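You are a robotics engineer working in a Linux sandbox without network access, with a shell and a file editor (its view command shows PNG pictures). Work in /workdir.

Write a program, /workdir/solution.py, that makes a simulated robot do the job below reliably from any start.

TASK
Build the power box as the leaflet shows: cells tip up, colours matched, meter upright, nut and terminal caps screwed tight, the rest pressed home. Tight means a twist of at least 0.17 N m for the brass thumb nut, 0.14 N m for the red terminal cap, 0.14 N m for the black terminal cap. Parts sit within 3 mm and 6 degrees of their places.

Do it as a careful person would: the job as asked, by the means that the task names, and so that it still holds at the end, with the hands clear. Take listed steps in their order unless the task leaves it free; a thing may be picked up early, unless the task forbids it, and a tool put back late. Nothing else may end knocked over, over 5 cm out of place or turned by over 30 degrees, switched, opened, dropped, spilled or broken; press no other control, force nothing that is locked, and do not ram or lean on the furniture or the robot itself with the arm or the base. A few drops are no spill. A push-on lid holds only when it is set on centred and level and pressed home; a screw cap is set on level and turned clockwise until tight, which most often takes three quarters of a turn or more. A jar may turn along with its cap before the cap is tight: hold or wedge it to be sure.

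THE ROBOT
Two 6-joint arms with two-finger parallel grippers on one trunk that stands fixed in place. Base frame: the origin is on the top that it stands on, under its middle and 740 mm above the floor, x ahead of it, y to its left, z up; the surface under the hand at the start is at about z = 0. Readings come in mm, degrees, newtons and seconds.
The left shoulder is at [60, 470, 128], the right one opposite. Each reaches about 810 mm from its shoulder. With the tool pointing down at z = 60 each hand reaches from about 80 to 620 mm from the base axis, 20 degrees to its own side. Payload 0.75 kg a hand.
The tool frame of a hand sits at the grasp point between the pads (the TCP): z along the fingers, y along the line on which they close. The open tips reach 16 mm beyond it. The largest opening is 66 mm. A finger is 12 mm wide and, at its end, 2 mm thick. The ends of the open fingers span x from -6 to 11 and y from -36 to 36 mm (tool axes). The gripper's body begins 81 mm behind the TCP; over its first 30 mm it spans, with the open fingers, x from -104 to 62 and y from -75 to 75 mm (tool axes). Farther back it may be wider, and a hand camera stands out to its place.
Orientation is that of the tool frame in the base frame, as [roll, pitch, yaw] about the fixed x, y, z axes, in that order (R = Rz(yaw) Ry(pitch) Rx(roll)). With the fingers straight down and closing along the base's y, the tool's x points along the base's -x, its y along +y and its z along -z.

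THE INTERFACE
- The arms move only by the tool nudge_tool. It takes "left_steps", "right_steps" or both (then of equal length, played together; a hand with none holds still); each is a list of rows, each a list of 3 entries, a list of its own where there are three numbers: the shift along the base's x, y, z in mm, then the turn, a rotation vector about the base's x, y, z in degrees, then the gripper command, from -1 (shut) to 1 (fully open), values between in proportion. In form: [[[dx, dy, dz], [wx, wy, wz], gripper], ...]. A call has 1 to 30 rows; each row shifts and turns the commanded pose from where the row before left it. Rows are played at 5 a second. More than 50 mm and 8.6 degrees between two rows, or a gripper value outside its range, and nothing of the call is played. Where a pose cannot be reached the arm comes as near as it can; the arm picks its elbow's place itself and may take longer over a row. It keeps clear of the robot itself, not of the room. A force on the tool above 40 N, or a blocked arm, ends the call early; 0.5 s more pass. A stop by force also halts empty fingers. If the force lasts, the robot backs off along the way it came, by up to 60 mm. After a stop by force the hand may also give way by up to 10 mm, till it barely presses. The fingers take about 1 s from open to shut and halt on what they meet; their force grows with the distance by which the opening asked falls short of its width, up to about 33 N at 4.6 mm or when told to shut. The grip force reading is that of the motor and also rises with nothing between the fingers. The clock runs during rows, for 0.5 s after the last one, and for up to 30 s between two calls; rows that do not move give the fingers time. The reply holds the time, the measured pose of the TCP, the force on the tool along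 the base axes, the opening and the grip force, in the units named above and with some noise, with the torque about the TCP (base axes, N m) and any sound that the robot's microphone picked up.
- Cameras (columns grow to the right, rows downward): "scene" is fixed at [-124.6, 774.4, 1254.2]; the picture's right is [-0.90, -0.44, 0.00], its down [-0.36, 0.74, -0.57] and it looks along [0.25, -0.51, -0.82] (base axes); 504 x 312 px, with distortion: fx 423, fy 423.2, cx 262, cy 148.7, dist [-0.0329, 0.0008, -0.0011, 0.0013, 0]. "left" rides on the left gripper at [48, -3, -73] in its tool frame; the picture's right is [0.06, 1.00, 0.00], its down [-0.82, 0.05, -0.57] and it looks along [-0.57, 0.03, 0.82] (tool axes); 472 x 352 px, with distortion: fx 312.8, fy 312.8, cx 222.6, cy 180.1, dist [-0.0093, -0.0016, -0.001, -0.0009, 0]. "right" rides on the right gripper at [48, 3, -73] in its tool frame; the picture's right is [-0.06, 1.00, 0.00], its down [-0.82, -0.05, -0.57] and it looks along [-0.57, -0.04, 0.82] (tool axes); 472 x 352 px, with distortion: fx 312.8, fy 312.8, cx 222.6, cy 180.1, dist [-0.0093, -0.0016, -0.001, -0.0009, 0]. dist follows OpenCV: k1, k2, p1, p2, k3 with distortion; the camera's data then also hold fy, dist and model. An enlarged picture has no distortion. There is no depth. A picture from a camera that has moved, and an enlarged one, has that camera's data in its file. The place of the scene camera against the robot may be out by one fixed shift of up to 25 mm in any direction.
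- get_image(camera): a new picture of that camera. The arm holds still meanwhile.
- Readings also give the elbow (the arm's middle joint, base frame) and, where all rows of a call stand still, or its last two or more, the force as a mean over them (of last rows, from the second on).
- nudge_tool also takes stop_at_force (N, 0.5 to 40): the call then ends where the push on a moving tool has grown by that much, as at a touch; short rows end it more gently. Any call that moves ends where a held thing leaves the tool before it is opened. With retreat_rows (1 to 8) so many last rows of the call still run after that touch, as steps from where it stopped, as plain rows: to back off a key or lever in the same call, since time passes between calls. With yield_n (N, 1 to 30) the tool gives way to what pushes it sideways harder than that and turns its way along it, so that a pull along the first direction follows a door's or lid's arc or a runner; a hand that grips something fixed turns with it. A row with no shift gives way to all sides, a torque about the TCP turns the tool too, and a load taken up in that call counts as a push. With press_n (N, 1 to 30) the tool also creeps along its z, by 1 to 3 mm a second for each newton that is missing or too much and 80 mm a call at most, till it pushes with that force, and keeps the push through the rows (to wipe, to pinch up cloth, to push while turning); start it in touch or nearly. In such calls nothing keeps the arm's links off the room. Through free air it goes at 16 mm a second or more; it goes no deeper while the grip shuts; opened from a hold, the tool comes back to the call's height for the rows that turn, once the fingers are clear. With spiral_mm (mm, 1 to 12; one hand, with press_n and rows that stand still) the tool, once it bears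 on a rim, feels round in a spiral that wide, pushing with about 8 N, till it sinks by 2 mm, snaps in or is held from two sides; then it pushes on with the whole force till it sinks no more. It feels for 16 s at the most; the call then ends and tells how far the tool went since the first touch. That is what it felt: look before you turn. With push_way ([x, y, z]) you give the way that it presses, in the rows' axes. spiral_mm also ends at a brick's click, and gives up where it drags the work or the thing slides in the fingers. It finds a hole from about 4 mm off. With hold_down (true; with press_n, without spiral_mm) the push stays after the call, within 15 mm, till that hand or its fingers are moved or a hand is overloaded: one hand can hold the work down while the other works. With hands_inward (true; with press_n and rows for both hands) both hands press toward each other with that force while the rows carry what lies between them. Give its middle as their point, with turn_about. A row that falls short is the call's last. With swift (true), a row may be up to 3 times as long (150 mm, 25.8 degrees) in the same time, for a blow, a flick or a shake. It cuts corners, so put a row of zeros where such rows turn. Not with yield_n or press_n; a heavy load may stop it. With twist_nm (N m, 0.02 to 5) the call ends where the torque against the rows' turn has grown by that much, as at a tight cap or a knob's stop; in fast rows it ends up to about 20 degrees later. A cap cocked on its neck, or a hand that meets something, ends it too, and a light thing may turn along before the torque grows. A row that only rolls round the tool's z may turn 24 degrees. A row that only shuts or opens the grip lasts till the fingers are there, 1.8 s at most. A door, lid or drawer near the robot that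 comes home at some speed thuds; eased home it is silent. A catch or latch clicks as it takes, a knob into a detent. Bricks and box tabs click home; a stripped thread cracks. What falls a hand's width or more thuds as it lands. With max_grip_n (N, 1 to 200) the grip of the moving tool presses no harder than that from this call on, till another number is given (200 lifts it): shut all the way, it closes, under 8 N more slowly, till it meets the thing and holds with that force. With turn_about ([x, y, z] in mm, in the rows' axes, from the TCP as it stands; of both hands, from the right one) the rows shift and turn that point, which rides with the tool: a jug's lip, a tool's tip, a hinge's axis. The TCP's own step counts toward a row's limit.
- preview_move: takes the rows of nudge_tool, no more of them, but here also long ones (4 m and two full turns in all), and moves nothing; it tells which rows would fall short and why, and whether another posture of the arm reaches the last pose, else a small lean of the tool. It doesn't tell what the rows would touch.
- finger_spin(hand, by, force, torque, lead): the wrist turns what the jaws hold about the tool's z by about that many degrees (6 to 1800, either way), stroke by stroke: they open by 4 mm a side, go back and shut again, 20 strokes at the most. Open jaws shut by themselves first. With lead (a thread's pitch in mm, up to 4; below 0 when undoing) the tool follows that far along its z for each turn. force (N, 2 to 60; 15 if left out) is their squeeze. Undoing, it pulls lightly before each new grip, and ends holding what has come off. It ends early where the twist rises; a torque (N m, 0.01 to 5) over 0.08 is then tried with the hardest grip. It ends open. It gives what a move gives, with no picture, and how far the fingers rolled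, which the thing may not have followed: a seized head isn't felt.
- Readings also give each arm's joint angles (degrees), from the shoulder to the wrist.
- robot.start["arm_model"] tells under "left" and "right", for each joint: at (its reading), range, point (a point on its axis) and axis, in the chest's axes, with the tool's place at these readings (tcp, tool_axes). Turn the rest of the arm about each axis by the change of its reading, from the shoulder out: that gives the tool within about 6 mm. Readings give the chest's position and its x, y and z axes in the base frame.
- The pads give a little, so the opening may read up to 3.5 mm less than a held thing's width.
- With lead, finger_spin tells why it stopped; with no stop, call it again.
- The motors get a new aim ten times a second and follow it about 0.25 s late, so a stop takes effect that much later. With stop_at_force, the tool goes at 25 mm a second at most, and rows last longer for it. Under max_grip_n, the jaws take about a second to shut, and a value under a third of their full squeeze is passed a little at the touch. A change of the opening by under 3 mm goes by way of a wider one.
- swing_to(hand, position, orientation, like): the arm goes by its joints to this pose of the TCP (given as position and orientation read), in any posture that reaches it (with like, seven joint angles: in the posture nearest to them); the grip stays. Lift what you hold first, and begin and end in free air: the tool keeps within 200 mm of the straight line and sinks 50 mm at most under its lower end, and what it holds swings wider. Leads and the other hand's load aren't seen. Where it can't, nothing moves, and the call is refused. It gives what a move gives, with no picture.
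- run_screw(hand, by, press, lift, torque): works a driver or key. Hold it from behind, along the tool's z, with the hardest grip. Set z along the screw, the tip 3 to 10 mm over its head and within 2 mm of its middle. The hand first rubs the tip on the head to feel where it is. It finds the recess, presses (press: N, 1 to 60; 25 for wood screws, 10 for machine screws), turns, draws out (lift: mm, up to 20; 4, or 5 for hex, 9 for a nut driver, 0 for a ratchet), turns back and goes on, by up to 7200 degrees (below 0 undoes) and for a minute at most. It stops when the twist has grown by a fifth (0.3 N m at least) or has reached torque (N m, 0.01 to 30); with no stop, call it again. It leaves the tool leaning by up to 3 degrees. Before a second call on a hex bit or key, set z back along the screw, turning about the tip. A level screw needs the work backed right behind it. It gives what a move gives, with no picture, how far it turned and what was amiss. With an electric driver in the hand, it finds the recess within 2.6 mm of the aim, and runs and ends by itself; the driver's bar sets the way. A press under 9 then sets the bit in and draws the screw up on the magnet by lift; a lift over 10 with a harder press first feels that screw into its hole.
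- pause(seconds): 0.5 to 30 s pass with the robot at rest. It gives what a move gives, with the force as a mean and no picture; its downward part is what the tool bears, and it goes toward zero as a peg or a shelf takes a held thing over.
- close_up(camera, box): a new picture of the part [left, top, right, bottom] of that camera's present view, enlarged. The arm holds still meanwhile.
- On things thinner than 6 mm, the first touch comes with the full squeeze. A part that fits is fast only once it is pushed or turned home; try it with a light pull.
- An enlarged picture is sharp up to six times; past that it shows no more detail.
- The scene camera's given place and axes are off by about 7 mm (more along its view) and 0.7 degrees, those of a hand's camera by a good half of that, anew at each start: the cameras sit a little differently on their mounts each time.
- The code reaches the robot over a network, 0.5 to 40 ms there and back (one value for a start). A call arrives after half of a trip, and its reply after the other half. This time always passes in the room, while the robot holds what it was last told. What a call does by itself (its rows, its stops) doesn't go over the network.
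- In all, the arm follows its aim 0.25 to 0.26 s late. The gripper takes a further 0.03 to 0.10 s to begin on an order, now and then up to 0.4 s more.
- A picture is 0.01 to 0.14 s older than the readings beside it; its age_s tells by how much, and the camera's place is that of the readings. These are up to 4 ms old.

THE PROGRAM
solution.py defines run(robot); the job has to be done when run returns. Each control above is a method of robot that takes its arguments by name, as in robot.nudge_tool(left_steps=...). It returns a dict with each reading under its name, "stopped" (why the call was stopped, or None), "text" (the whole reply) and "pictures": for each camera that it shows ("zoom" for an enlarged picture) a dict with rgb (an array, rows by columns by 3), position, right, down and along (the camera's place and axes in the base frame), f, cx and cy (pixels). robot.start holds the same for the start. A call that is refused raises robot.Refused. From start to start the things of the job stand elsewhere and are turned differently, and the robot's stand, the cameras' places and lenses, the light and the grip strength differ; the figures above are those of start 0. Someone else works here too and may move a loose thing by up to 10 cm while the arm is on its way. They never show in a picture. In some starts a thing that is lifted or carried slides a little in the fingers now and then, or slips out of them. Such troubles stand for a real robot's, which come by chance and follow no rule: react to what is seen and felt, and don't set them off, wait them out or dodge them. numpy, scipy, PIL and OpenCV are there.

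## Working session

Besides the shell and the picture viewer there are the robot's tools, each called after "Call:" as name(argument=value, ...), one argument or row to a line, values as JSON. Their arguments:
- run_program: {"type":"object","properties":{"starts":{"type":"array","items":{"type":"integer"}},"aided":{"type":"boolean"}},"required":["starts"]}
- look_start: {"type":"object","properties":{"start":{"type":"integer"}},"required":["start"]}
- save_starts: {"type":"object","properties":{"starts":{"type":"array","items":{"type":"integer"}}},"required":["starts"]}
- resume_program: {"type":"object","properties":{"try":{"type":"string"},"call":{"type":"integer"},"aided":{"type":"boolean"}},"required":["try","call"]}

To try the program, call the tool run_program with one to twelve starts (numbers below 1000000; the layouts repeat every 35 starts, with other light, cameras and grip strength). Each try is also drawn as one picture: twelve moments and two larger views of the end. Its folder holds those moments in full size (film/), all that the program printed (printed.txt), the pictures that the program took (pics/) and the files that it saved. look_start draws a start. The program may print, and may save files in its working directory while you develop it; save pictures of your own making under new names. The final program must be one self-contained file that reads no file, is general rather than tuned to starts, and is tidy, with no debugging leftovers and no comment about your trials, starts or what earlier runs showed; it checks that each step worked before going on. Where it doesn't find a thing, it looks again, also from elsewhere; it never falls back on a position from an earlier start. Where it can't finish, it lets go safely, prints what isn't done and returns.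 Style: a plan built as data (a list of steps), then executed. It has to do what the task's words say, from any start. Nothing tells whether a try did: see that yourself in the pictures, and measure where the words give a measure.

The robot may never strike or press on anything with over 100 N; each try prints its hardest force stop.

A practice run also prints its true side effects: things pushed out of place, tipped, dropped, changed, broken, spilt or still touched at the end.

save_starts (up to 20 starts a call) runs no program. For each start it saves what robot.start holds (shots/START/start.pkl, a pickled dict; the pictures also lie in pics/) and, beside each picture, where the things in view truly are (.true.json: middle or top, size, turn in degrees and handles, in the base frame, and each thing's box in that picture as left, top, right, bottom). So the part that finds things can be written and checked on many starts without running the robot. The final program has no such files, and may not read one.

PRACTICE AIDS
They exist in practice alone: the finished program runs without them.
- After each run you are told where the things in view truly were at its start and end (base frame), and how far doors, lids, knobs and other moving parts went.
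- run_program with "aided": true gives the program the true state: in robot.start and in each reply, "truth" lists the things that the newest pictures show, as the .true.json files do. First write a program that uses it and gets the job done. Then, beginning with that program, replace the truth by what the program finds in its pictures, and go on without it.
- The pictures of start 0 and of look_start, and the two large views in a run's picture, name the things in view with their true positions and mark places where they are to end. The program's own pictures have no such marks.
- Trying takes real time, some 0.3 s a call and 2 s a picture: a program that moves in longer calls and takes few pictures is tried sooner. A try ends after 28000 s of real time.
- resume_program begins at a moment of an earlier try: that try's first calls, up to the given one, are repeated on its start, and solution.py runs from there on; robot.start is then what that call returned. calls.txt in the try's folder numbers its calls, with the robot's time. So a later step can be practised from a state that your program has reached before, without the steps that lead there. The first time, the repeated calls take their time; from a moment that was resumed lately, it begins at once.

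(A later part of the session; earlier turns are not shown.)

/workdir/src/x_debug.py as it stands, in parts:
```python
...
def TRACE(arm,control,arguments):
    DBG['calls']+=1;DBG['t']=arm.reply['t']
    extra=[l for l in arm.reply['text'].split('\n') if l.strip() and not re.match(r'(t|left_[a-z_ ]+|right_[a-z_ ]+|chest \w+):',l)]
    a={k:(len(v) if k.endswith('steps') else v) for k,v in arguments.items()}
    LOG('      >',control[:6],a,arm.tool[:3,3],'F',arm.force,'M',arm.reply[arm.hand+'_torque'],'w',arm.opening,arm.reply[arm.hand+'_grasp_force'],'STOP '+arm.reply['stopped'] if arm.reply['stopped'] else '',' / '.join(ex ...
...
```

```bash
cd /workdir && grep -n "" runs/013_start1/log.txt | sed -n '/calib/,$p' | cut -d: -f2- | cut -c1-220 | head -130
```

```text
  41   48.3 calib [3.28 1.82 1.93 3.78 1.9  2.42 2.05 0.86 0.96 1.08] [-0.2   0.1  -0.09  1.04 -2.22  1.25 -0.22 -0.25 -0.16  0.06  0.02  0.    2.61 -0.2  -0.48 -0.43  0.28 -0.03] [-0.78 -0.04 -0.16  1.75 -2.25  4.49 -0.
  41   48.3 ['base', 'cell', 'cell', 'cell', 'cell', 'cell', 'cell', 'plate', 'nut', 'red fuse', 'blue fuse', 'relay', 'relay', 'charger', 'hood', 'meter', 'yellow fuse'] {('finned charger', (16.0, 66.0, 55.0)), ('blue f
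  41   48.3 ===== Step(part='cell', onto='base', place=(-51, 27, 20), depth=17.5, twist=None)
  41   48.3 route cell 36 [('left', '[458.1 1.7 61.5 | 180.0 18.0 128.0]', '[394.6 58.6 81.5 | 180.0 18.0 26.1]')]
  41   48.3   travel left [-49.16  44.47  47.17  -1.85  72.57   1.53] level 0 slack 5.38
  42   57.1       > nudge_ {'left_steps': 19} [456.69   6.34  93.34] F [-13.   15.2  -0.4] M [0.35, 0.17, 0.0] w 30.1 0.1  left joints allow a turn about the tool's z of: [170.0, -170.0]
  43   57.1   locate cell view 24 0.49 [460.5 0.6 0.8 | 0.9 -0.4 -104.5] was [460.2 -1.0 0.0 | 0.0 0.0 -97.0]
  44   58.3       > nudge_ {'left_steps': 3} [457.09   2.81  79.45] F [ 17.1 -18.8  -0.7] M [0.33, 0.21, 0.02] w 30.1 0.1  left joints allow a turn about the tool's z of: [160.0, -180.0]
  45   59.4       > nudge_ {'left_steps': 3} [457.31   4.78  61.94] F [ 12.3 -13.9   0.3] M [0.2, 0.33, 0.02] w 30.1 0.0  left joints allow a turn about the tool's z of: [160.0, -180.0]
  45   59.4    settle [ 0.65 -0.66  0.23 -0.15  0.01  0.07]
  46   60.1       > nudge_ {'left_steps': 1} [457.5    4.48  62.16] F [-1.4  2.4 -3.3] M [0.0, -0.07, 0.01] w 30.1 0.0  left joints allow a turn about the tool's z of: [160.0, -180.0]
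  46   60.1    settle [ 0.45 -0.35  0.02 -0.07  0.06  0.07]
  47   60.1   locate cell view 25 0.46 [460.8 0.1 0.2 | 1.1 -0.8 -102.7] was [460.5 0.6 0.8 | 0.9 -0.4 -104.5]
  48   61.5       > nudge_ {'left_steps': 1} [457.71   4.49  62.76] F [-0.3 -0.9  0.1] M [0.21, 0.24, -0.01] w 17.1 33.1  left joints allow a turn about the tool's z of: [160.0, -180.0]
  48   61.5   gripped 17.1 of 18
  48   61.5   travel left [-44.52  43.    45.23 -17.61  99.9  108.43] level 70 slack 4.63
  49   65.3       > nudge_ {'left_steps': 16} [396.23  56.21 139.49] F [ 8.4 -7.4  4.6] M [0.37, 0.15, -0.1] w 17.1 33.3  left joints allow a turn about the tool's z of: [60.0, -280.0]
  50   65.3   gauge view 26 0.6 145 [ 0.56 -0.69 -0.8   0.38 -0.09 -0.49] [15.8 -0.7 60.2 | -164.8 -8.6 116.5]
  51   65.3   sight view 27 0.63 549 [-0.18 -0.81 -0.32 -0.09  0.07 -0.03] [360.9 7.2 -0.2 | -0.1 -0.1 -93.9]
  52   66.2       > nudge_ {'left_steps': 1} [394.74  57.71 130.95] F [ 21.1 -20.7   3.1] M [0.14, 0.24, -0.08] w 17.1 33.4  left joints allow a turn about the tool's z of: [60.0, -280.0]
  53   67.5       > nudge_ {'left_steps': 4} [392.28  58.63  99.59] F [ 19.3 -19.1   0.2] M [0.33, 0.21, -0.13] w 17.1 32.5  left joints allow a turn about the tool's z of: [60.0, -280.0]
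  54   67.5   gauge view 28 0.6 149 [ 0.13  0.1   0.26 -0.06  0.35  0.09] [15.9 -0.6 60.4 | -164.4 -8.7 116.6]
  55   67.5   sight view 29 0.58 696 [ 0.11  0.28  0.11 -0.12  0.02  0.02] [361.1 7.5 0.0 | -0.1 -0.2 -93.9]
  55   67.5    settle [1.31 0.76 0.   0.07 0.3  0.29]
  56   68.3       > nudge_ {'left_steps': 1} [392.28  58.73  99.99] F [-4.   2.2 -4.5] M [-0.16, -0.21, 0.12] w 17.1 32.8  left joints allow a turn about the tool's z of: [60.0, -280.0]
  56   68.3    settle [ 2.06 -0.72  0.   -0.21  0.25  0.29]
  57   69.2       > nudge_ {'left_steps': 1} [394.4   58.02 101.99] F [-5.   4.8 -4.8] M [-0.01, 0.12, -0.02] w 17.1 32.8  left joints allow a turn about the tool's z of: [60.0, -280.0]
  57   69.2    settle [-0.54 -0.01  0.   -0.15  0.75  0.33]
  58   69.9       > nudge_ {'left_steps': 1} [394.7   57.71 102.8 ] F [10.  -8.4 -1.1] M [-0.18, -0.16, 0.06] w 17.1 33.3  left joints allow a turn about the tool's z of: [60.0, -280.0]
  58   69.9    settle [-0.75  0.24  0.   -0.2   0.68 -0.07]
  59   70.6       > nudge_ {'left_steps': 1} [394.39  57.9  102.99] F [ 5.8 -5.8 -0.7] M [0.03, -0.01, -0.02] w 17.1 32.8  left joints allow a turn about the tool's z of: [60.0, -280.0]
  59   70.6    settle [-0.21 -0.36  0.   -0.6   0.45 -1.02]
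  59   70.6   over [-0.0 0.6 20.8 | 0.7 0.4 1.0]
  60   71.8       > nudge_ {'left_steps': 3} [393.57  58.82  97.67] F [-12.3  12.2  -2.3] M [-0.32, -0.17, 0.08] w 17.1 33.2  left joints allow a turn about the tool's z of: [60.0, -280.0]
  60   71.8   SUNK 0 2.02 [-1.4 -1.1 15.5 | -0.0 0.9 1.0]
  61   72.7       > nudge_ {'left_steps': 2} [393.46  58.9  101.08] F [ 14.1 -14.2  -0.7] M [0.26, 0.2, -0.13] w 17.1 32.9  left joints allow a turn about the tool's z of: [60.0, -280.0]
  62   72.7   gauge view 30 0.61 149 [ 0.03  0.06 -0.14 -0.06 -0.1   0.08] [15.9 -0.5 60.3 | -164.5 -8.6 116.6]
  63   72.7   sight view 31 0.58 698 [ 0.31 -0.14  0.63 -0.06  0.04 -0.  ] [361.3 7.3 0.7 | -0.1 -0.3 -93.9]
  63   72.7    settle [ 0.6  -0.31  0.   -0.57 -0.03 -0.8 ]
  64   73.5       > nudge_ {'left_steps': 1} [393.06  58.2  101.78] F [-3.   2.5 -3.5] M [0.03, -0.21, 0.05] w 17.1 32.5  left joints allow a turn about the tool's z of: [60.0, -280.0]
  64   73.5    settle [ 1.77 -0.42  0.   -0.23  0.04  0.64]
  65   74.4       > nudge_ {'left_steps': 1} [395.19  57.3  102.38] F [-10.4  10.9  -4.2] M [-0.01, 0.11, -0.01] w 17.1 33.4  left joints allow a turn about the tool's z of: [60.0, -280.0]
  65   74.4    settle [-0.93  0.53  0.   -0.2   0.56 -0.16]
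  66   75.1       > nudge_ {'left_steps': 1} [395.07  57.08 105.06] F [-7.4  7.7 -2.9] M [-0.13, -0.29, 0.1] w 17.1 33.0  left joints allow a turn about the tool's z of: [60.0, -280.0]
  66   75.1    settle [-0.35  0.61  0.   -0.25  0.22  0.2 ]
  67   75.9       > nudge_ {'left_steps': 1} [394.06  56.17 105.24] F [-2.7  1.8  0.7] M [-0.06, -0.22, 0.06] w 17.1 33.1  left joints allow a turn about the tool's z of: [60.0, -280.0]
  67   75.9    settle [ 1.06  1.52  0.   -0.28 -0.16 -0.55]
  68   76.6       > nudge_ {'left_steps': 1} [394.97  57.38 104.25] F [ 6.4 -5.8  4.2] M [0.18, 0.36, -0.08] w 17.1 32.8  left joints allow a turn about the tool's z of: [60.0, -280.0]
  68   76.6    settle [-0.26  0.04  0.   -0.54  0.2  -0.48]
  68   76.6   over [0.5 0.8 21.5 | 0.5 0.3 0.5]
  69   77.9       > nudge_ {'left_steps': 4} [394.24  58.82  91.46] F [-5.6  5.9  1.6] M [0.17, 0.24, -0.05] w 17.1 32.7  left joints allow a turn about the tool's z of: [60.0, -280.0]
  69   77.9   SUNK 1 8.7 [-2.1 -1.2 8.8 | -0.5 1.3 0.4]
  70   77.9   TRUTH cell [ 1.02 -0.42  8.  ] yaw 167.0 tilt 2 [29.0, 94.0] carrier [352.0, 8.0, 53.0] -94.0 {}
  71   79.1       > nudge_ {'left_steps': 3} [394.6   59.06  82.58] F [ 10.9 -10.2  12.2] M [0.35, 0.23, -0.08] w 16.8 32.6  left joints allow a turn about the tool's z of: [60.0, -280.0]
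  71   79.1   pushed 0 [-1.3 -0.8 -0.1 | -0.5 0.3 0.5]
  72   79.8       > nudge_ {'left_steps': 1} [394.62  59.08  82.51] F [ 9.5 -7.3 16. ] M [0.44, 0.33, -0.12] w 17.1 33.0  left joints allow a turn about the tool's z of: [60.0, -280.0]
  72   79.8   pushed 5 [-1.1 -0.5 -0.1 | -0.3 0.1 0.5]
  73   80.5       > nudge_ {'left_steps': 1} [394.94  59.1   82.45] F [ 6.3 -3.8 18.6] M [0.5, 0.34, -0.14] w 17.1 32.8  left joints allow a turn about the tool's z of: [60.0, -280.0]
  73   80.5   pushed 10 [-0.8 0.0 -0.2 | -0.1 -0.2 0.7]
  74   81.2       > nudge_ {'left_steps': 1} [395.55  59.32  82.07] F [ 3.5 -1.7 22.2] M [0.53, 0.3, -0.16] w 17.1 33.1  left joints allow a turn about the tool's z of: [60.0, -280.0]
  74   81.2   pushed 15 [-0.8 0.9 -0.6 | 0.1 -0.4 0.6]
  75   82.0       > nudge_ {'left_steps': 1} [395.97  59.56  78.9 ] F [ 3.9 -1.5 22.5] M [0.49, 0.35, -0.15] w 17.1 33.0  left joints allow a turn about the tool's z of: [60.0, -280.0]
  75   82.0   pushed 20 [-0.9 1.5 -3.8 | 0.4 -0.6 0.5]
  76   82.7       > nudge_ {'left_steps': 1} [395.89  59.49  75.61] F [ 0.1  4.2 23.7] M [0.52, 0.37, -0.19] w 17.1 32.7  left joints allow a turn about the tool's z of: [60.0, -280.0]
  76   82.7   pushed 25 [-0.7 1.6 -7.0 | 0.5 -0.8 0.6]
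  77   83.5       > nudge_ {'left_steps': 1} [395.79  60.31  75.3 ] F [ 11.7 -12.    7.2] M [0.3, 0.1, -0.07] w 17.1 33.1  left joints allow a turn about the tool's z of: [60.0, -280.0]
  78   85.3       > nudge_ {'left_steps': 1} [395.79  60.31  75.39] F [ 1.3 -0.5 -0.6] M [0.13, 0.09, -0.04] w 22.0 0.1  left joints allow a turn about the tool's z of: [60.0, -280.0]
  79   86.8       > nudge_ {'left_steps': 5} [395.76  61.59 111.43] F [-3.8  3.7 -5.5] M [-0.33, -0.16, 0.1] w 22.0 0.1  left joints allow a turn about the tool's z of: [60.0, -280.0]
  80   86.8   sight view 33 0.6 778 [-0.33 -0.05 -0.33  0.09  0.03 -0.05] [361.0 7.3 0.3 | -0.2 -0.2 -93.9]
  81   86.8   TRUTH cell [0.95 0.58 0.  ] yaw 170.0 tilt 0 [20.0, 85.0] carrier [352.0, 8.0, 53.0] -94.0 {}
  81   86.8 ===== Step(part='cell', onto='base', place=(-51, -27, 20), depth=17.5, twist=None)
  81   86.8 route cell 30 [('left', '[255.8 49.7 62.0 | 180.0 4.0 122.0]', '[337.0 60.3 82.2 | -179.8 3.8 176.1]')]
  81   86.8   travel left [-65.04  20.68  86.01  -0.44  71.54  -8.68] level 130 slack 3.56
  82   91.0       > nudge_ {'left_steps': 17} [256.61  50.73 113.59] F [ 1.  -3.5  4.5] M [0.4, 0.1, 0.0] w 30.1 0.0  left joints allow a turn about the tool's z of: [180.0, -160.0]
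  83   91.0   locate cell view 35 0.36 [256.7 50.1 0.8 | 0.2 -0.6 -28.1] was [256.2 49.0 0.0 | 0.0 0.0 -28.0]
  84   92.0       > nudge_ {'left_steps': 2} [256.07  51.05 105.  ] F [  8.  -15.4  -0.1] M [0.37, 0.06, -0.03] w 30.1 0.1  left joints allow a turn about the tool's z of: [180.0, -160.0]
  85   93.5       > nudge_ {'left_steps': 5} [255.89  52.39  66.37] F [ 0.3 -1.4  3.8] M [0.32, 0.22, 0.06] w 30.1 0.1  left joints allow a turn about the tool's z of: [180.0, -160.0]
  85   93.5    settle [-0.24 -1.47 -3.59  0.4  -0.03 -0.18]
  86   94.2       > nudge_ {'left_steps': 1} [255.96  50.48  63.31] F [-1.8  2.9  3.4] M [0.4, 0.07, -0.05] w 30.1 0.1  left joints allow a turn about the tool's z of: [180.0, -160.0]
  86   94.2    settle [-0.32  0.49 -0.53  0.7   0.05  0.14]
  87   94.2   locate cell view 36 0.44 [256.7 49.4 -0.8 | -0.2 -0.4 -24.1] was [256.7 50.1 0.8 | 0.2 -0.6 -28.1]
  88   95.2       > nudge_ {'left_steps': 1} [255.27  50.29  61.57] F [-2.7  5.7  1.9] M [-0.04, -0.11, -0.02] w 16.8 33.4  left joints allow a turn about the tool's z of: [180.0, -160.0]
  88   95.2   gripped 16.8 of 18
  88   95.2   travel left [-57.01  26.41  72.33   2.06  80.5  -50.97] level 70 slack 4.55
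  89   97.8       > nudge_ {'left_steps': 10} [336.28  60.28 121.4 ] F [-1.5  2.5  1.6] M [0.01, 0.15, 0.01] w 16.8 32.8  left joints allow a turn about the tool's z of: [220.0, -120.0]
  90   97.8   gauge view 37 0.47 133 [ 0.94 -0.45 -1.39 -0.26 -0.42  0.07] [4.7 0.3 60.9 | 176.1 -0.7 -94.0]
  91   97.8   sight view 38 0.67 722 [ 0.35  1.19 -0.56  0.16 -0.17  0.01] [361.4 8.6 -0.3 | 0.0 -0.0 -93.9]
  92   98.6       > nudge_ {'left_steps': 1} [336.35  62.27 115.4 ] F [  8.5 -12.    1.2] M [0.34, 0.14, 0.03] w 16.8 32.9  left joints allow a turn about the tool's z of: [220.0, -120.0]
  93   99.7       > nudge_ {'left_steps': 3} [338.09  62.13 102.31] F [ 2.3 -3.   4.5] M [0.28, 0.21, -0.02] w 16.8 33.2  left joints allow a turn about the tool's z of: [220.0, -120.0]
  94   99.7   gauge view 39 0.51 132 [ 0.02 -0.04 -0.15  0.01 -0.06 -0.  ] [4.7 0.2 60.7 | 176.1 -0.7 -94.0]
  95   99.7   sight view 40 0.64 601 [ 0.1  -0.53 -1.26 -0.03 -0.15  0.17] [361.7 8.1 -1.5 | 0.2 -0.0 -93.8]
  95   99.7    settle [ 0.55 -2.04  0.   -0.69 -0.28  0.1 ]
  96  100.5       > nudge_ {'left_steps': 1} [338.78  60.52 101.66] F [-1.8  0.8 -1.7] M [0.2, 0.04, -0.02] w 16.8 32.5  left joints allow a turn about the tool's z of: [220.0, -120.0]
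  96  100.5    settle [-0.11 -0.03  0.   -0.2  -0.14 -0.35]
  96  100.5   over [0.6 0.6 22.3 | 0.2 -0.3 0.4]
  97  101.8       > nudge_ {'left_steps': 4} [338.18  60.72  93.32] F [-1.2  0.7  2.3] M [0.1, 0.0, 0.0] w 16.8 32.8  left joints allow a turn about the tool's z of: [220.0, -120.0]
  97  101.8   SUNK 0 3.51 [-0.3 -0.6 14.0 | -0.4 0.5 0.4]
  98  101.8   TRUTH cell [ 0.73  0.43 11.  ] yaw 22.0 tilt 1 [31.0, 97.0] carrier [352.0, 8.0, 53.0] -94.0 {}
  99  103.0       > nudge_ {'left_steps': 3} [338.03  60.7   81.91] F [ 0.9 -3.3  6.9] M [0.36, 0.12, 0.04] w 16.8 33.1  left joints allow a turn about the tool's z of: [220.0, -120.0]
  99  103.0   pushed 0 [0.5 -0.5 2.6 | -0.1 -0.2 -0.1]
 100  103.7       > nudge_ {'left_steps': 1} [338.33  60.4   81.73] F [ 2.7 -4.5 14.9] M [0.48, 0.25, 0.04] w 17.1 32.9  left joints allow a turn about the tool's z of: [220.0, -120.0]
 100  103.7   pushed 5 [0.9 -0.1 2.4 | -0.0 -0.3 -0.1]
 101  104.4       > nudge_ {'left_steps': 1} [338.51  60.39  81.6 ] F [ 1.4 -0.5 17.8] M [0.47, 0.24, 0.06] w 17.1 33.2  left joints allow a turn about the tool's z of: [220.0, -120.0]
 101  104.4   pushed 10 [1.3 0.4 2.3 | 0.3 -0.7 -0.2]
 102  105.2       > nudge_ {'left_steps': 1} [339.5   60.39  80.47] F [-1.1  2.4 21.8] M [0.48, 0.27, 0.01] w 17.1 33.0  left joints allow a turn about the tool's z of: [220.0, -120.0]
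 102  105.2   pushed 15 [1.6 1.7 1.1 | 0.5 -1.1 -0.3]
 103  105.9       > nudge_ {'left_steps': 1} [340.68  60.28  77.83] F [-2.3  4.7 22.2] M [0.46, 0.24, -0.01] w 17.1 33.3  left joints allow a turn about the tool's z of: [220.0, -120.0]
 103  105.9   pushed 20 [1.9 3.2 -1.5 | 0.8 -1.4 -0.3]
 104  106.6       > nudge_ {'left_steps': 1} [341.57  60.28  73.94] F [-1.5  4.5 22.7] M [0.44, 0.26, 0.02] w 17.1 33.3  left joints allow a turn about the tool's z of: [220.0, -120.0]
 104  106.6   pushed 25 [1.9 4.1 -5.4 | 0.9 -1.4 -0.2]
 105  107.3       > nudge_ {'left_steps': 1} [341.67  60.48  73.84] F [  8.2 -11.1   3.1] M [0.34, 0.0, -0.05] w 17.1 32.7  left joints allow a turn about the tool's z of: [220.0, -120.0]
 106  108.7       > nudge_ {'left_steps': 1} [341.97  60.18  73.76] F [ 4.7 -7.2  2.2] M [0.23, 0.27, 0.0] w 22.0 0.0  left joints allow a turn about the tool's z of: [220.0, -120.0]
 107  110.2       > nudge_ {'left_steps': 5} [341.13  60.29 114.47] F [ 0.9 -1.  -7.8] M [-0.22, -0.3, -0.05] w 22.0 0.0  left joints allow a turn about the tool's z of: [220.0, -120.0]
 108  110.2   sight view 42 0.69 763 [-0.11  0.49  1.15  0.08  0.06 -0.17] [361.4 8.5 -0.4 | 0.1 0.0 -93.9]
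 109  110.2   TRUTH cell [0.73 0.43 0.  ] yaw 24.0 tilt 0 [20.0, 85.0] carrier [352.0, 8.0, 53.0] -94.0 {}
 109  110.2 ===== Step(part='blue fuse', onto='base', place=(27, -27, 20), depth=12, twist=None)
 109  110.2 route blue fuse 31 [('left', '[208.2 195.0 38.0 | 180.0 0.0 129.0]', '[332.5 -16.6 57.5 | 179.9 -0.0 86.1]')]
 109  110.2   travel left [-61.48  -1.35 121.7   -0.97  61.86 -11.97] level 100 slack 5.78
 110  112.7       > nudge_ {'left_steps': 9} [209.48 196.05  86.24] F [ 1.2 -1.8  4.6] M [0.35, 0.09, -0.05] w 40.9 0.1  left joints allow a turn about the tool's z of: [180.0, -160.0]
 111  112.7   locate blue fuse view 44 0.57 [208.6 195.0 -1.2 | 0.3 0.1 -50.7] was [208.2 195.0 0.0 | 0.0 0.0 -51.0]
 112  113.5       > nudge_ {'left_steps': 1} [207.57 195.11  78.86] F [-0.4  1.4  4.4] M [0.28, 0.27, -0.01] w 40.9 0.0  left joints allow a turn about the tool's z of: [180.0, -160.0]
 113  115.0       > nudge_ {'left_steps': 5} [208.4  193.68  38.58] F [ 0.5 -1.3  5.6] M [0.31, 0.22, 0.03] w 40.9 0.1  left joints allow a turn about the tool's z of: [180.0, -160.0]
 113  115.0    settle [-0.    1.16 -1.8   0.2   0.23  0.1 ]
 114  115.7       > nudge_ {'left_steps': 1} [208.51 194.49  36.22] F [-3.   3.2  1.3] M [-0.15, -0.11, 0.03] w 40.9 0.0  left joints allow a turn about the tool's z of: [180.0, -160.0]
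 114  115.7    settle [-0.08  0.29  0.56 -0.17  0.04  0.11]
 115  115.7   locate blue fuse view 45 0.6 [207.8 195.0 -0.8 | -0.0 0.9 -50.8] was [208.6 195.0 -1.2 | 0.3 0.1 -50.7]
 116  116.7       > nudge_ {'left_steps': 1} [208.51 194.59  36.12] F [-0.7 -0.4  4. ] M [0.03, 0.08, 0.06] w 27.6 32.8  left joints allow a turn about the tool's z of: [180.0, -160.0]
 116  116.7   gripped 27.6 of 29
 116  116.7   travel left [-60.59  45.09  45.68  -0.88  90.57  31.86] level 70 slack 3.47
 117  119.2       > nudge_ {'left_steps': 10} [331.24 -16.81  83.24] F [-7.4 11.8  0.2] M [0.32, 0.16, 0.02] w 27.6 33.4  left joints allow a turn about the tool's z of: [140.0, -200.0]
```

```bash
cd /workdir && sed -i "s/if l.strip() and not re.match/if l.strip() and 'joints allow' not in l and not re.match/" src/x_debug.py && cat > lg <<'E'
#!/bin/bash
# lg run [from-pattern] : log without settle noise
sed -E 's/ +(left|right) joints allow[^]]*\]//g; s/> nudge_ \{.(l|r)(eft|ight)_steps.: /> \1{/' /workdir/runs/$1/log.txt | sed -n "/${2:-calib}/,/${3:-NEVER}/p" | awk '/ settle /{s=1;next} s&&/ > /{s=0;next} {s=0;print}' | cut -c1-${W:-200}
E
chmod +x lg; ./lg 013_start1 "gripped 27.6" | grep -v "^.*gauge view" | head -70; ./lg 013_start9 | grep -E "=====|SUNK|TRUTH|put|route|FAILED|click|sound|thud|spiral" 
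```

```text
 116  116.7   gripped 27.6 of 29
 116  116.7   travel left [-60.59  45.09  45.68  -0.88  90.57  31.86] level 70 slack 3.47
 117  119.2       > l{10} [331.24 -16.81  83.24] F [-7.4 11.8  0.2] M [0.32, 0.16, 0.02] w 27.6 33.4
 119  119.2   sight view 47 0.61 627 [ 0.25 -0.72  0.25 -0.01  0.08  0.06] [361.6 7.8 -0.2 | 0.0 0.0 -93.9]
 120  120.3       > l{2} [331.22 -16.43  74.62] F [ 12.  -21.6  -0.1] M [0.25, 0.16, -0.04] w 27.6 33.0
 121  121.0       > l{1} [332.34 -15.92  74.22] F [ 11.4 -19.8  -0.6] M [0.28, 0.14, 0.02] w 27.6 32.3
 123  121.0   sight view 49 0.59 575 [ 0.   -0.06 -0.24  0.   -0.04  0.04] [361.6 7.8 -0.4 | 0.1 0.0 -93.8]
 126  123.3   over [0.7 0.3 15.2 | 0.1 -1.1 -0.1]
 127  124.4       > l{3} [331.44 -14.62  72.18] F [-8.1 14.1 -1.4] M [-0.38, -0.09, 0.03] w 27.6 33.6
 127  124.4   SUNK 0 -2.3 [-1.3 -1.0 14.3 | -0.3 -0.7 0.0]
 128  125.3       > l{2} [331.05 -14.12  76.69] F [ 1.  -1.4 -6.3] M [-0.35, -0.1, -0.02] w 27.6 32.9
 130  125.3   sight view 51 0.6 583 [ 0.05  0.07  0.05 -0.05  0.01 -0.02] [361.7 7.8 -0.4 | 0.1 -0.0 -93.8]
 138  131.4   over [1.1 0.7 25.3 | 0.8 -4.0 -0.1]
 139  132.9       > l{5} [332.63 -14.73  69.93] F [ 2.1 -2.7  5.2] M [0.3, 0.19, 0.01] w 27.6 33.1
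 139  132.9   SUNK 1 -2.77 [-2.0 -0.1 14.8 | 0.4 -3.2 -0.3]
 140  133.8       > l{2} [332.52 -15.23  75.1 ] F [  9.9 -17.3  -2.3] M [-0.06, 0.05, 0.03] w 27.6 32.9
 142  133.8   sight view 53 0.58 589 [ 0.01  0.05  0.04 -0.03 -0.   -0.02] [361.7 7.9 -0.4 | 0.1 -0.1 -93.9]
 150  139.9   over [1.2 0.2 23.1 | 3.5 -5.5 -0.8]
 151  141.4       > l{5} [329.77 -16.69  62.83] F [-2.4  6.9  4.6] M [0.2, 0.13, 0.0] w 27.6 33.4
 151  141.4   SUNK 2 1.57 [-1.1 -1.0 10.4 | 2.6 -4.6 -0.6]
 152  142.4       > l{2} [329.89 -16.57  62.72] F [  6.6 -11.6  -5.3] M [0.02, -0.13, 0.0] w 27.6 32.8
 154  142.4   sight view 55 0.6 550 [ 0.08  0.2  -0.19  0.15  0.08  0.  ] [361.7 8.1 -0.5 | -0.0 0.1 -93.9]
 162  148.2   over [0.8 -0.4 11.5 | 2.7 -1.7 -0.2]
 163  149.4       > l{3} [330.85 -21.37  61.99] F [-3.1  8.2  8.9] M [0.56, 0.3, -0.07] w 27.6 32.8
 163  149.4   SUNK 3 0.5 [0.8 -0.4 11.5 | 2.8 -1.7 -0.1]
 164  165.0       > l{10, 'press_n': 10, 'spiral_mm': 4, 'push_way': [0, 0, -1]} [329.85 -17.34  56.84] F [-1.6  2.7  1.2] M [-0.22, -0.1, -0.01] w 27.6 33.5 STOP stopped in row 10 (left hand): it san
 164  165.0   spiralled [-1.0 -0.7 6.2 | 4.5 -5.6 -0.7]
 165  165.0   TRUTH blue fuse [-0.04 -0.19  2.  ] yaw -93.0 tilt 6 [21.0, 56.0] carrier [352.0, 7.0, 53.0] -94.0 {}
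 166  166.2       > l{3} [332.07 -20.76  56.53] F [-11.9  20.6   7.6] M [-0.17, -0.2, -0.03] w 27.6 32.8
 166  166.2   pushed 0 [-0.9 -0.5 6.1 | 0.4 0.2 -0.0]
 167  166.9       > l{1} [332.18 -20.76  56.31] F [-4.5  8.2 15.6] M [0.59, 0.29, -0.02] w 27.6 32.6
 167  166.9   pushed 5 [-0.9 -0.5 5.9 | 0.3 0.2 0.1]
 168  167.6       > l{1} [332.47 -21.65  55.86] F [ 0.  -0.5 22. ] M [0.51, 0.36, -0.04] w 28.0 33.2
 168  167.6   pushed 10 [0.2 -0.1 5.4 | 0.4 -0.2 -0.1]
 169  168.3       > l{1} [332.67 -22.15  55.3 ] F [-0.8  2.4 25.3] M [0.53, 0.41, -0.06] w 28.0 33.1
 169  168.3   pushed 15 [0.8 0.2 4.9 | 0.5 -0.5 -0.1]
 170  169.0       > l{1} [332.66 -22.96  54.16] F [-0.2  1.5 27. ] M [0.5, 0.45, -0.02] w 28.0 32.9
 170  169.0   pushed 20 [1.9 0.4 3.7 | 0.7 -0.9 -0.0]
 171  169.8       > l{1} [332.75 -23.65  53.2 ] F [-2.   2.2 30.5] M [0.49, 0.41, 0.03] w 28.0 32.9
 171  169.8   pushed 25 [2.8 0.6 2.7 | 0.8 -1.3 -0.1]
 172  170.5       > l{1} [332.75 -23.65  53.21] F [ 4.6 -6.5  2.9] M [-0.36, 0.21, -0.01] w 28.0 33.6
 173  172.1       > l{1} [332.55 -23.76  53.01] F [  5.8 -10.8   1.7] M [0.37, 0.07, -0.02] w 32.9 0.1
 174  173.6       > l{5} [332.49 -24.15  88.1 ] F [-0.2  0.4 -6.3] M [-0.36, -0.16, 0.0] w 32.9 0.0
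 175  173.6   sight view 57 0.59 674 [ 0.48 -1.13  0.55 -0.09  0.07  0.19] [362.1 7.1 -0.1 | -0.1 -0.0 -93.7]
 176  173.6   TRUTH blue fuse [0.89 0.88 1.  ] yaw -93.0 tilt 1 [22.0, 55.0] carrier [352.0, 7.0, 53.0] -94.0 {}
 176  173.6 ===== Step(part='relay', onto='base', place=(11, 26, 21), depth=11, twist=None)
 176  173.6 route relay 39 [('right', '[464.4 -116.1 39.9 | 180.0 -4.0 15.0]', '[387.4 -6.3 60.9 | -179.9 -4.0 86.3]')]
 176  173.6   travel left [ 0. -8. 85.  0. 95.  0.] level 100 slack 1.63
 177  177.3       > l{15} [409.54 468.33 328.1 ] F [10.5 -0.6  6.4] M [-0.05, -0.17, -0.04] w 32.9 0.0
 177  177.3   travel right [  42.64   37.54   62.38   -3.57   78.97 -157.27] level 100 slack 5.23
 178  183.5       > r{28} [ 461.17 -117.8    75.59] F [1.9 1.5 5.6] M [-0.17, 0.29, -0.03] w 37.1 0.1
 179  183.5   locate relay view 59 0.64 [466.3 -115.7 0.7 | -0.2 0.9 -165.1] was [465.2 -116.0 -0.1 | 0.0 0.0 -165.0]
 180  184.5       > r{2} [ 466.12 -117.82   61.33] F [16.6 14.8 -2.2] M [-0.11, 0.28, -0.02] w 37.1 0.1
 181  185.7       > r{3} [ 465.14 -117.17   44.91] F [1.6 2.5 2.4] M [-0.06, 0.29, -0.04] w 37.1 0.3
 187  189.4   locate relay view 60 0.53 [466.3 -115.4 0.7 | -0.1 1.2 -165.1] was [466.3 -115.7 0.7 | -0.2 0.9 -165.1]
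 188  190.5       > r{1} [ 465.46 -116.51   39.9 ] F [3.7 3.9 0.2] M [-0.04, 0.11, -0.01] w 23.8 33.4
 188  190.5   gripped 23.8 of 25
 188  190.5   travel right [ 54.5   47.2   41.67   1.2   91.16 143.08] level 70 slack 4.58
 189  197.2       > r{30} [411.88 -28.3  112.59] F [-15.1 -19.8  -5.3] M [0.13, -0.28, -0.01] w 23.8 33.0
 190  199.7       > r{10} [391.22  -6.96  97.13] F [14.8 20.3  2.4] M [-0.28, 0.19, 0.04] w 23.8 33.4
 192  199.7   sight view 62 0.71 404 [-0.06 -0.03 -0.24 -0.07  0.19 -0.1 ] [362.0 7.0 -0.2 | -0.3 -0.1 -93.8]
 193  200.5       > r{1} [385.19  -6.14  98.06] F [15.9 22.4  1.2] M [-0.15, 0.28, -0.01] w 23.8 33.5
 194  201.6       > r{3} [387.4   -5.45  80.65] F [1.9 2.9 4.1] M [-0.33, 0.14, 0.01] w 23.8 32.8
 196  201.6   sight view 64 0.69 608 [ 0.13 -0.    0.19 -0.03  0.   -0.07] [362.1 7.1 -0.0 | -0.3 -0.1 -93.8]
 204  207.8   over [0.0 0.2 14.2 | 0.2 0.4 0.2]
 205  208.9       > r{3} [387.92  -6.22  69.4 ] F [1.2 2.7 7.1] M [-0.22, 0.13, 0.0] w 23.8 32.9
 205  208.9   SUNK 0 2.36 [1.2 0.1 8.6 | -0.0 -0.1 0.1]
 206  210.0       > r{2} [387.82  -6.12  70.4 ] F [14.7 20.6  1.5] M [-0.24, 0.14, -0.07] w 23.8 33.2
 208  210.0   sight view 66 0.67 570 [-0.04 -0.19 -1.05  0.07  0.02 -0.04] [362.1 6.9 -1.1 | -0.3 -0.0 -93.9]
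 216  215.9   over [0.6 0.5 9.7 | -1.0 -0.8 0.2]
  42   54.1 ===== Step(part='cell', onto='base', place=(-51, 27, 20), depth=17.5, twist=None)
  42   54.1 route cell 30 [('left', '[250.2 141.5 62.0 | 180.0 -4.0 126.0]', '[376.3 90.2 82.0 | -180.0 -4.0 -179.8]')]
  66   79.4   SUNK 0 0.32 [-0.2 -0.9 17.2 | -0.4 0.1 -0.2]
  78   87.9   SUNK 1 -0.76 [1.4 0.5 18.3 | 0.0 -0.1 0.2]
  90   96.0   SUNK 2 -0.53 [-1.1 0.5 18.0 | 0.1 0.4 -0.3]
 102  104.0   SUNK 3 -0.82 [1.1 0.7 18.3 | 0.2 0.2 0.2]
 103  122.3       > l{10, 'press_n': 10, 'spiral_mm': 4, 'push_way': [0, 0, -1]} [377.65  89.3   79.1 ] F [-3.6  3.4 11.2] M [0.07, 0.05, 0.04] w 17.1 23.2 / the left tool went since the first touch: 
 103  122.3   spiralled [1.1 1.5 -2.8 | 0.8 -0.5 0.2]
 104  122.3   TRUTH cell [ 0.  1. -1.] yaw 14.0 tilt 1 [20.0, 85.0] carrier [345.0, 40.0, 53.0] -90.0 {}
 115  130.2   TRUTH cell [-2.  0.  0.] yaw 12.0 tilt 4 [20.0, 86.0] carrier [345.0, 40.0, 53.0] -90.0 {}
 115  130.2 ===== Step(part='cell', onto='base', place=(-51, -27, 20), depth=17.5, twist=None)
 115  130.2 route cell 30 [('left', '[256.4 18.8 62.0 | 180.0 4.0 116.0]', '[321.1 89.2 81.5 | 180.0 4.4 -179.8]')]
 139  150.0   SUNK 0 5.06 [-1.3 -0.1 12.4 | -0.3 0.3 0.0]
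 140  150.0   TRUTH cell [-1.  1. 11.] yaw 11.0 tilt 1 [31.0, 97.0] carrier [345.0, 40.0, 53.0] -90.0 {}
 151  157.9   TRUTH cell [1. 0. 0.] yaw 8.0 tilt 0 [20.0, 85.0] carrier [345.0, 40.0, 53.0] -90.0 {}
 151  157.9 ===== Step(part='blue fuse', onto='base', place=(27, -27, 20), depth=12, twist=None)
 151  157.9 route blue fuse 42 [('left', '[485.2 223.8 37.5 | 180.0 -18.0 43.0]', '[325.5 11.5 57.4 | -180.0 -17.6 -179.8]')]
 176  182.8   SUNK 0 4.1 [-0.6 0.2 7.9 | -1.9 0.6 0.3]
 177  182.8   TRUTH blue fuse [0. 0. 9.] yaw 90.0 tilt 3 [29.0, 64.0] carrier [345.0, 40.0, 53.0] -90.0 {}
 188  190.6   TRUTH blue fuse [0. 1. 0.] yaw 90.0 tilt 0 [21.0, 54.0] carrier [345.0, 40.0, 53.0] -90.0 {}
 188  190.6 ===== Step(part='relay', onto='base', place=(11, 26, 21), depth=11, twist=None)
 188  190.6 route relay 33 [('left', '[445.7 154.1 35.0 | 180.0 0.0 92.0]', '[374.6 27.7 55.8 | 179.8 -0.2 90.2]')]
 206  206.8   SUNK 0 1.58 [0.1 1.0 9.4 | 0.2 -1.1 0.0]
 218  214.8   SUNK 1 0.87 [0.0 1.0 10.1 | 0.3 -1.8 -0.4]
 230  222.7   SUNK 2 1.57 [0.9 0.9 9.4 | 0.2 -3.5 -0.1]
 242  230.6   SUNK 3 0.61 [0.8 1.0 10.4 | 0.0 -3.0 0.1]
 243  235.2       > l{10, 'press_n': 10, 'spiral_mm': 4, 'push_way': [0, 0, -1]} [375.19  29.22  57.08] F [  8.1 -12.5   3.7] M [0.13, 0.28, 0.02] w 23.9 23.0 STOP stopped in row 10 (left hand): it sa
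 243  235.2   spiralled [0.4 1.3 1.4 | 0.3 -3.3 0.0]
 244  235.2   TRUTH relay [-1.    0.    1.95] yaw -179.0 tilt 3 [22.0, 59.0] carrier [345.0, 40.0, 53.0] -90.0 {}
 255  243.2   TRUTH relay [0.   0.   0.95] yaw -179.0 tilt 0 [22.0, 58.0] carrier [345.0, 40.0, 53.0] -90.0 {}
```

```bash
cd /workdir && grep -h -E "press_n" runs/013_start*/log.txt | cut -c1-700; W=160 ./lg 013_start1 "over .0.6 0.5 9.7" ; echo; W=160 ./lg 013_start9 "SUNK 0 4.1" | grep -v -E "gauge|sight|locate|travel" | head -90
```

```text
 164  165.0       > nudge_ {'left_steps': 10, 'press_n': 10, 'spiral_mm': 4, 'push_way': [0, 0, -1]} [329.85 -17.34  56.84] F [-1.6  2.7  1.2] M [-0.22, -0.1, -0.01] w 27.6 33.5 STOP stopped in row 10 (left hand): it sank and bears again, or is held from two sides; the commanded pose is now the measured one left joints allow a turn about the tool's z of: [140.0, -200.0] / the left tool went since the first touch: [-1.0, 4.2, -5.1] / heard: snap / stopped in row 10 (left hand): it sank and bears again, or is held from two sides; the commanded pose is now the measured one
 103  122.3       > nudge_ {'left_steps': 10, 'press_n': 10, 'spiral_mm': 4, 'push_way': [0, 0, -1]} [377.65  89.3   79.1 ] F [-3.6  3.4 11.2] M [0.07, 0.05, 0.04] w 17.1 23.2  left joints allow a turn about the tool's z of: [220.0, -120.0] / the left tool went since the first touch: [0.2, 0.7, -4.6]
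 243  235.2       > nudge_ {'left_steps': 10, 'press_n': 10, 'spiral_mm': 4, 'push_way': [0, 0, -1]} [375.19  29.22  57.08] F [  8.1 -12.5   3.7] M [0.13, 0.28, 0.02] w 23.9 23.0 STOP stopped in row 10 (left hand): it sank and bears again, or is held from two sides; the commanded pose is now the measured one left joints allow a turn about the tool's z of: [130.0, -210.0] / the left tool went since the first touch: [0.0, -0.1, -4.8] / heard: snap / stopped in row 10 (left hand): it sank and bears again, or is held from two sides; the commanded pose is now the measured one
 216  215.9   over [0.6 0.5 9.7 | -1.0 -0.8 0.2]
 217  216.8       > r{2} [389.12  -5.54  67.58] F [ -6.8 -10.3   6.4] M [-0.12, 0.3, 0.01] w 23.8 33.5
 217  216.8   SUNK 1 3.1 [0.5 0.6 7.9 | -1.0 -0.8 0.3]
 218  216.8   TRUTH relay [-0.84  0.77  6.95] yaw -93.0 tilt 2 [28.0, 65.0] carrier [352.0, 7.0, 53.0] -94.0 {}
 219  218.0       > r{3} [388.68  -4.96  61.68] F [ 4.9  7.9 13. ] M [-0.35, 0.49, -0.02] w 23.8 33.4 / heard: snap
 219  218.0   pushed 0 [-0.9 0.9 2.0 | 0.1 0.4 0.1]
 220  218.7       > r{1} [388.69  -4.77  61.51] F [ 2.   3.5 17.5] M [-0.3, 0.47, 0.04] w 23.8 33.4
 220  218.7   pushed 5 [-1.3 1.1 1.8 | 0.3 0.6 0.1]
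 221  219.4       > r{1} [388.6   -4.57  61.45] F [ 0.7 -1.  19.8] M [-0.32, 0.42, -0.01] w 23.8 32.9
 221  219.4   pushed 10 [-1.6 1.0 1.8 | 0.4 0.8 0.1]
 222  220.1       > r{1} [388.62  -4.09  61.32] F [-2.2 -4.3 22.5] M [-0.28, 0.42, 0.04] w 23.8 33.1
 222  220.1   pushed 15 [-2.4 1.2 1.6 | 0.7 1.2 0.0]
 223  220.8       > r{1} [388.53  -2.99  61.07] F [-4.5 -6.4 25.5] M [-0.29, 0.39, 0.02] w 23.8 33.9
 223  220.8   pushed 20 [-3.7 1.2 1.4 | 0.9 1.6 0.1]
 224  221.6       > r{1} [388.76  -1.41  60.04] F [-2.2 -3.7 30.2] M [-0.27, 0.38, 0.0] w 23.8 32.7
 224  221.6   pushed 25 [-5.6 1.5 0.4 | 1.2 2.0 0.1]
 225  222.3       > r{1} [388.68  -1.22  59.98] F [6.4 9.8 8.8] M [-0.27, 0.24, 0.06] w 23.8 32.4
 226  223.5       > r{1} [390.32   0.93  60.39] F [2.6 4.6 3.5] M [-0.26, 0.25, 0.0] w 29.0 0.1
 227  225.1       > r{5} [391.42   2.81  91.95] F [ 2.1  2.2 -7. ] M [0.34, -0.09, 0.03] w 29.0 0.1
 228  225.1   sight view 68 0.64 526 [ 0.21  0.31  1.46 -0.02  0.    0.18] [362.3 7.1 0.4 | -0.3 -0.1 -93.7]
 229  225.1   TRUTH relay [-1.84  0.7   2.95] yaw -94.0 tilt 7 [22.0, 62.0] carrier [352.0, 7.0, 53.0] -94.0 {}

 176  182.8   SUNK 0 4.1 [-0.6 0.2 7.9 | -1.9 0.6 0.3]
 177  182.8   TRUTH blue fuse [0. 0. 9.] yaw 90.0 tilt 3 [29.0, 64.0] carrier [345.0, 40.0, 53.0] -90.0 {}
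 178  183.9       > l{3} [326.64  12.17  57.76] F [ 11.3 -13.3   8. ] M [0.21, 0.28, -0.05] w 7.9 22.9
 178  183.9   pushed 0 [-0.5 1.3 0.3 | -0.4 0.1 0.3]
 179  184.6       > l{1} [326.66  12.35  56.68] F [ 11.2 -13.3  11.7] M [0.3, 0.18, -0.09] w 7.9 22.7 / heard: snap
 179  184.6   pushed 5 [-0.5 1.4 -0.8 | -0.2 -0.2 0.2]
 180  185.3       > l{1} [326.69  12.33  56.61] F [ 8.6 -9.9 15.7] M [0.37, 0.12, -0.05] w 7.9 23.2
 180  185.3   pushed 10 [-0.3 1.6 -0.9 | 0.0 -0.5 0.4]
 181  186.1       > l{1} [326.6   12.22  56.42] F [ 5.9 -6.5 19.3] M [0.41, 0.1, -0.04] w 7.9 22.8
 181  186.1   pushed 15 [-0.0 1.6 -1.1 | 0.2 -0.7 0.3]
 182  186.8       > l{1} [326.61  12.01  56.24] F [ 3.6 -2.2 22.3] M [0.45, 0.16, -0.09] w 8.1 22.5
 182  186.8   pushed 20 [0.3 1.6 -1.2 | 0.2 -0.9 0.4]
 183  187.5       > l{1} [326.54  12.09  55.97] F [ 3.9 -2.2 27.5] M [0.49, 0.27, -0.05] w 8.1 22.8
 183  187.5   pushed 25 [0.5 1.7 -1.5 | 0.4 -1.3 0.4]
 184  188.2       > l{1} [326.44  12.09  55.97] F [ 6.  -7.3  2.8] M [-0.03, -0.16, 0.05] w 8.1 23.1
 185  189.1       > l{1} [326.54  11.79  55.67] F [  8.8 -11.5   1.3] M [0.14, 0.22, -0.07] w 13.1 0.0
 186  190.6       > l{5} [325.94  11.49  94.78] F [-4.1  5.1 -5.1] M [-0.14, -0.24, 0.02] w 13.1 0.0
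 188  190.6   TRUTH blue fuse [0. 1. 0.] yaw 90.0 tilt 0 [21.0, 54.0] carrier [345.0, 40.0, 53.0] -90.0 {}
 188  190.6 ===== Step(part='relay', onto='base', place=(11, 26, 21), depth=11, twist=None)
 188  190.6 route relay 33 [('left', '[445.7 154.1 35.0 | 180.0 0.0 92.0]', '[374.6 27.7 55.8 | 179.8 -0.2 90.2]')]
 189  194.7       > l{17} [446.2  152.09  89.41] F [ 2.6 -2.   4.2] M [0.19, 0.19, 0.03] w 37.1 0.0
 191  195.6       > l{2} [445.42 154.14  77.87] F [ 16.2 -13.3   0.4] M [0.11, 0.23, 0.01] w 37.1 0.1
 192  197.2       > l{5} [445.25 154.9   41.25] F [ 2.6 -2.5  5. ] M [0.15, 0.18, -0.03] w 37.1 0.1
 196  199.7       > l{1} [445.58 153.69  35.24] F [ 8.8 -6.5  0.7] M [-0.02, 0.02, 0.0] w 23.9 22.5
 196  199.7   gripped 23.9 of 25
 197  202.1       > l{9} [373.46  25.97  91.84] F [ 1.1 -3.2  6.6] M [0.28, 0.09, -0.01] w 23.9 23.1
 200  202.9       > l{1} [374.28  29.86  86.14] F [-13.   17.1  -3. ] M [-0.23, -0.13, -0.06] w 23.9 22.6
 201  204.0       > l{3} [375.95  28.81  73.6 ] F [ 3.3 -2.4  4.8] M [0.18, 0.19, -0.01] w 23.9 22.8
 205  205.5   over [0.5 0.3 15.7 | 0.2 -1.2 0.1]
 206  206.8       > l{4} [375.11  28.67  65.32] F [ 3.6 -4.6  4.6] M [0.11, 0.06, 0.04] w 23.9 22.5
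 206  206.8   SUNK 0 1.58 [0.1 1.0 9.4 | 0.2 -1.1 0.0]
 207  207.7       > l{2} [375.01  28.57  65.73] F [ 14.4 -19.8  -2. ] M [0.04, 0.02, 0.02] w 23.9 23.6
 217  213.7   over [-2.3 1.1 11.0 | 0.2 -1.4 -0.3]
 218  214.8       > l{3} [375.01  29.17  65.93] F [-8.7 12.   0.3] M [-0.22, -0.1, 0.0] w 23.9 23.1
 218  214.8   SUNK 1 0.87 [0.0 1.0 10.1 | 0.3 -1.8 -0.4]
 219  215.7       > l{2} [375.22  28.87  66.05] F [ 2.3 -4.6 -7.1] M [-0.14, -0.06, 0.01] w 23.9 23.1
 229  221.5   over [-0.1 0.9 11.5 | 0.1 -3.4 -0.1]
 230  222.7       > l{3} [375.03  29.16  65.25] F [-6.3  8.4  1.8] M [0.17, 0.03, 0.03] w 23.9 23.5
 230  222.7   SUNK 2 1.57 [0.9 0.9 9.4 | 0.2 -3.5 -0.1]
 231  223.6       > l{2} [375.03  28.96  65.15] F [ 6.1 -7.8 -4.4] M [-0.01, -0.1, -0.02] w 23.9 23.6
 241  229.5   over [0.7 0.9 10.5 | 0.0 -3.0 0.1]
 242  230.6       > l{3} [375.03  28.66  66.06] F [ 2.3 -4.3  5. ] M [0.22, 0.13, -0.02] w 23.9 23.1
 242  230.6   SUNK 3 0.61 [0.8 1.0 10.4 | 0.0 -3.0 0.1]
 243  235.2       > l{10, 'press_n': 10, 'spiral_mm': 4, 'push_way': [0, 0, -1]} [375.19  29.22  57.08] F [  8.1 -12.5   3.7] M [0.13, 0.28, 0.02] w 23.9 23.0 S
 243  235.2   spiralled [0.4 1.3 1.4 | 0.3 -3.3 0.0]
 244  235.2   TRUTH relay [-1.    0.    1.95] yaw -179.0 tilt 3 [22.0, 59.0] carrier [345.0, 40.0, 53.0] -90.0 {}
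 245  236.4       > l{3} [375.33  27.59  57.1 ] F [-8.1 13.5  0.6] M [-0.38, -0.08, -0.03] w 23.9 23.4
 245  236.4   pushed 0 [0.3 1.3 1.4 | 0.1 -0.5 -0.1]
 246  237.1       > l{1} [375.33  27.59  57.1 ] F [-5.3  7.5  8. ] M [0.05, 0.17, 0.01] w 23.9 23.4
 246  237.1   pushed 5 [0.3 1.3 1.4 | 0.1 -0.5 -0.1]
 247  237.8       > l{1} [375.13  27.59  56.5 ] F [ 0.2 -0.9 15.5] M [0.33, 0.33, 0.03] w 23.9 22.8
 247  237.8   pushed 10 [0.3 1.1 0.8 | 0.1 -0.5 -0.1]
 248  238.5       > l{1} [375.14  27.38  56.32] F [ 0.7 -1.6 22.2] M [0.36, 0.41, 0.03] w 23.9 22.6
 248  238.5   pushed 15 [0.7 1.2 0.6 | 0.3 -0.7 -0.1]
 249  239.2       > l{1} [375.14  27.38  56.23] F [-1.9  1.1 26.4] M [0.37, 0.4, 0.02] w 23.9 23.2
 249  239.2   pushed 20 [0.7 1.3 0.5 | 0.4 -0.8 -0.1]
 250  239.9       > l{1} [375.26  26.97  54.97] F [-2.4  1.8 29.3] M [0.33, 0.4, 0.02] w 24.1 23.0
 250  239.9   pushed 25 [1.4 1.6 -0.7 | 0.7 -1.2 -0.1]
 251  240.8       > l{1} [375.06  26.86  54.98] F [-1.8  0.6  1.3] M [0.17, 0.18, 0.0] w 23.9 23.5
 252  241.7       > l{1} [375.66  26.57  54.67] F [  8.5 -11.1   2.3] M [0.16, 0.23, 0.01] w 29.0 0.0
 253  243.2       > l{5} [375.69  26.46  94.04] F [-3.9  6.2 -5.8] M [-0.25, -0.08, -0.01] w 29.0 0.1
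 255  243.2   TRUTH relay [0.   0.   0.95] yaw -179.0 tilt 0 [22.0, 58.0] carrier [345.0, 40.0, 53.0] -90.0 {}
```

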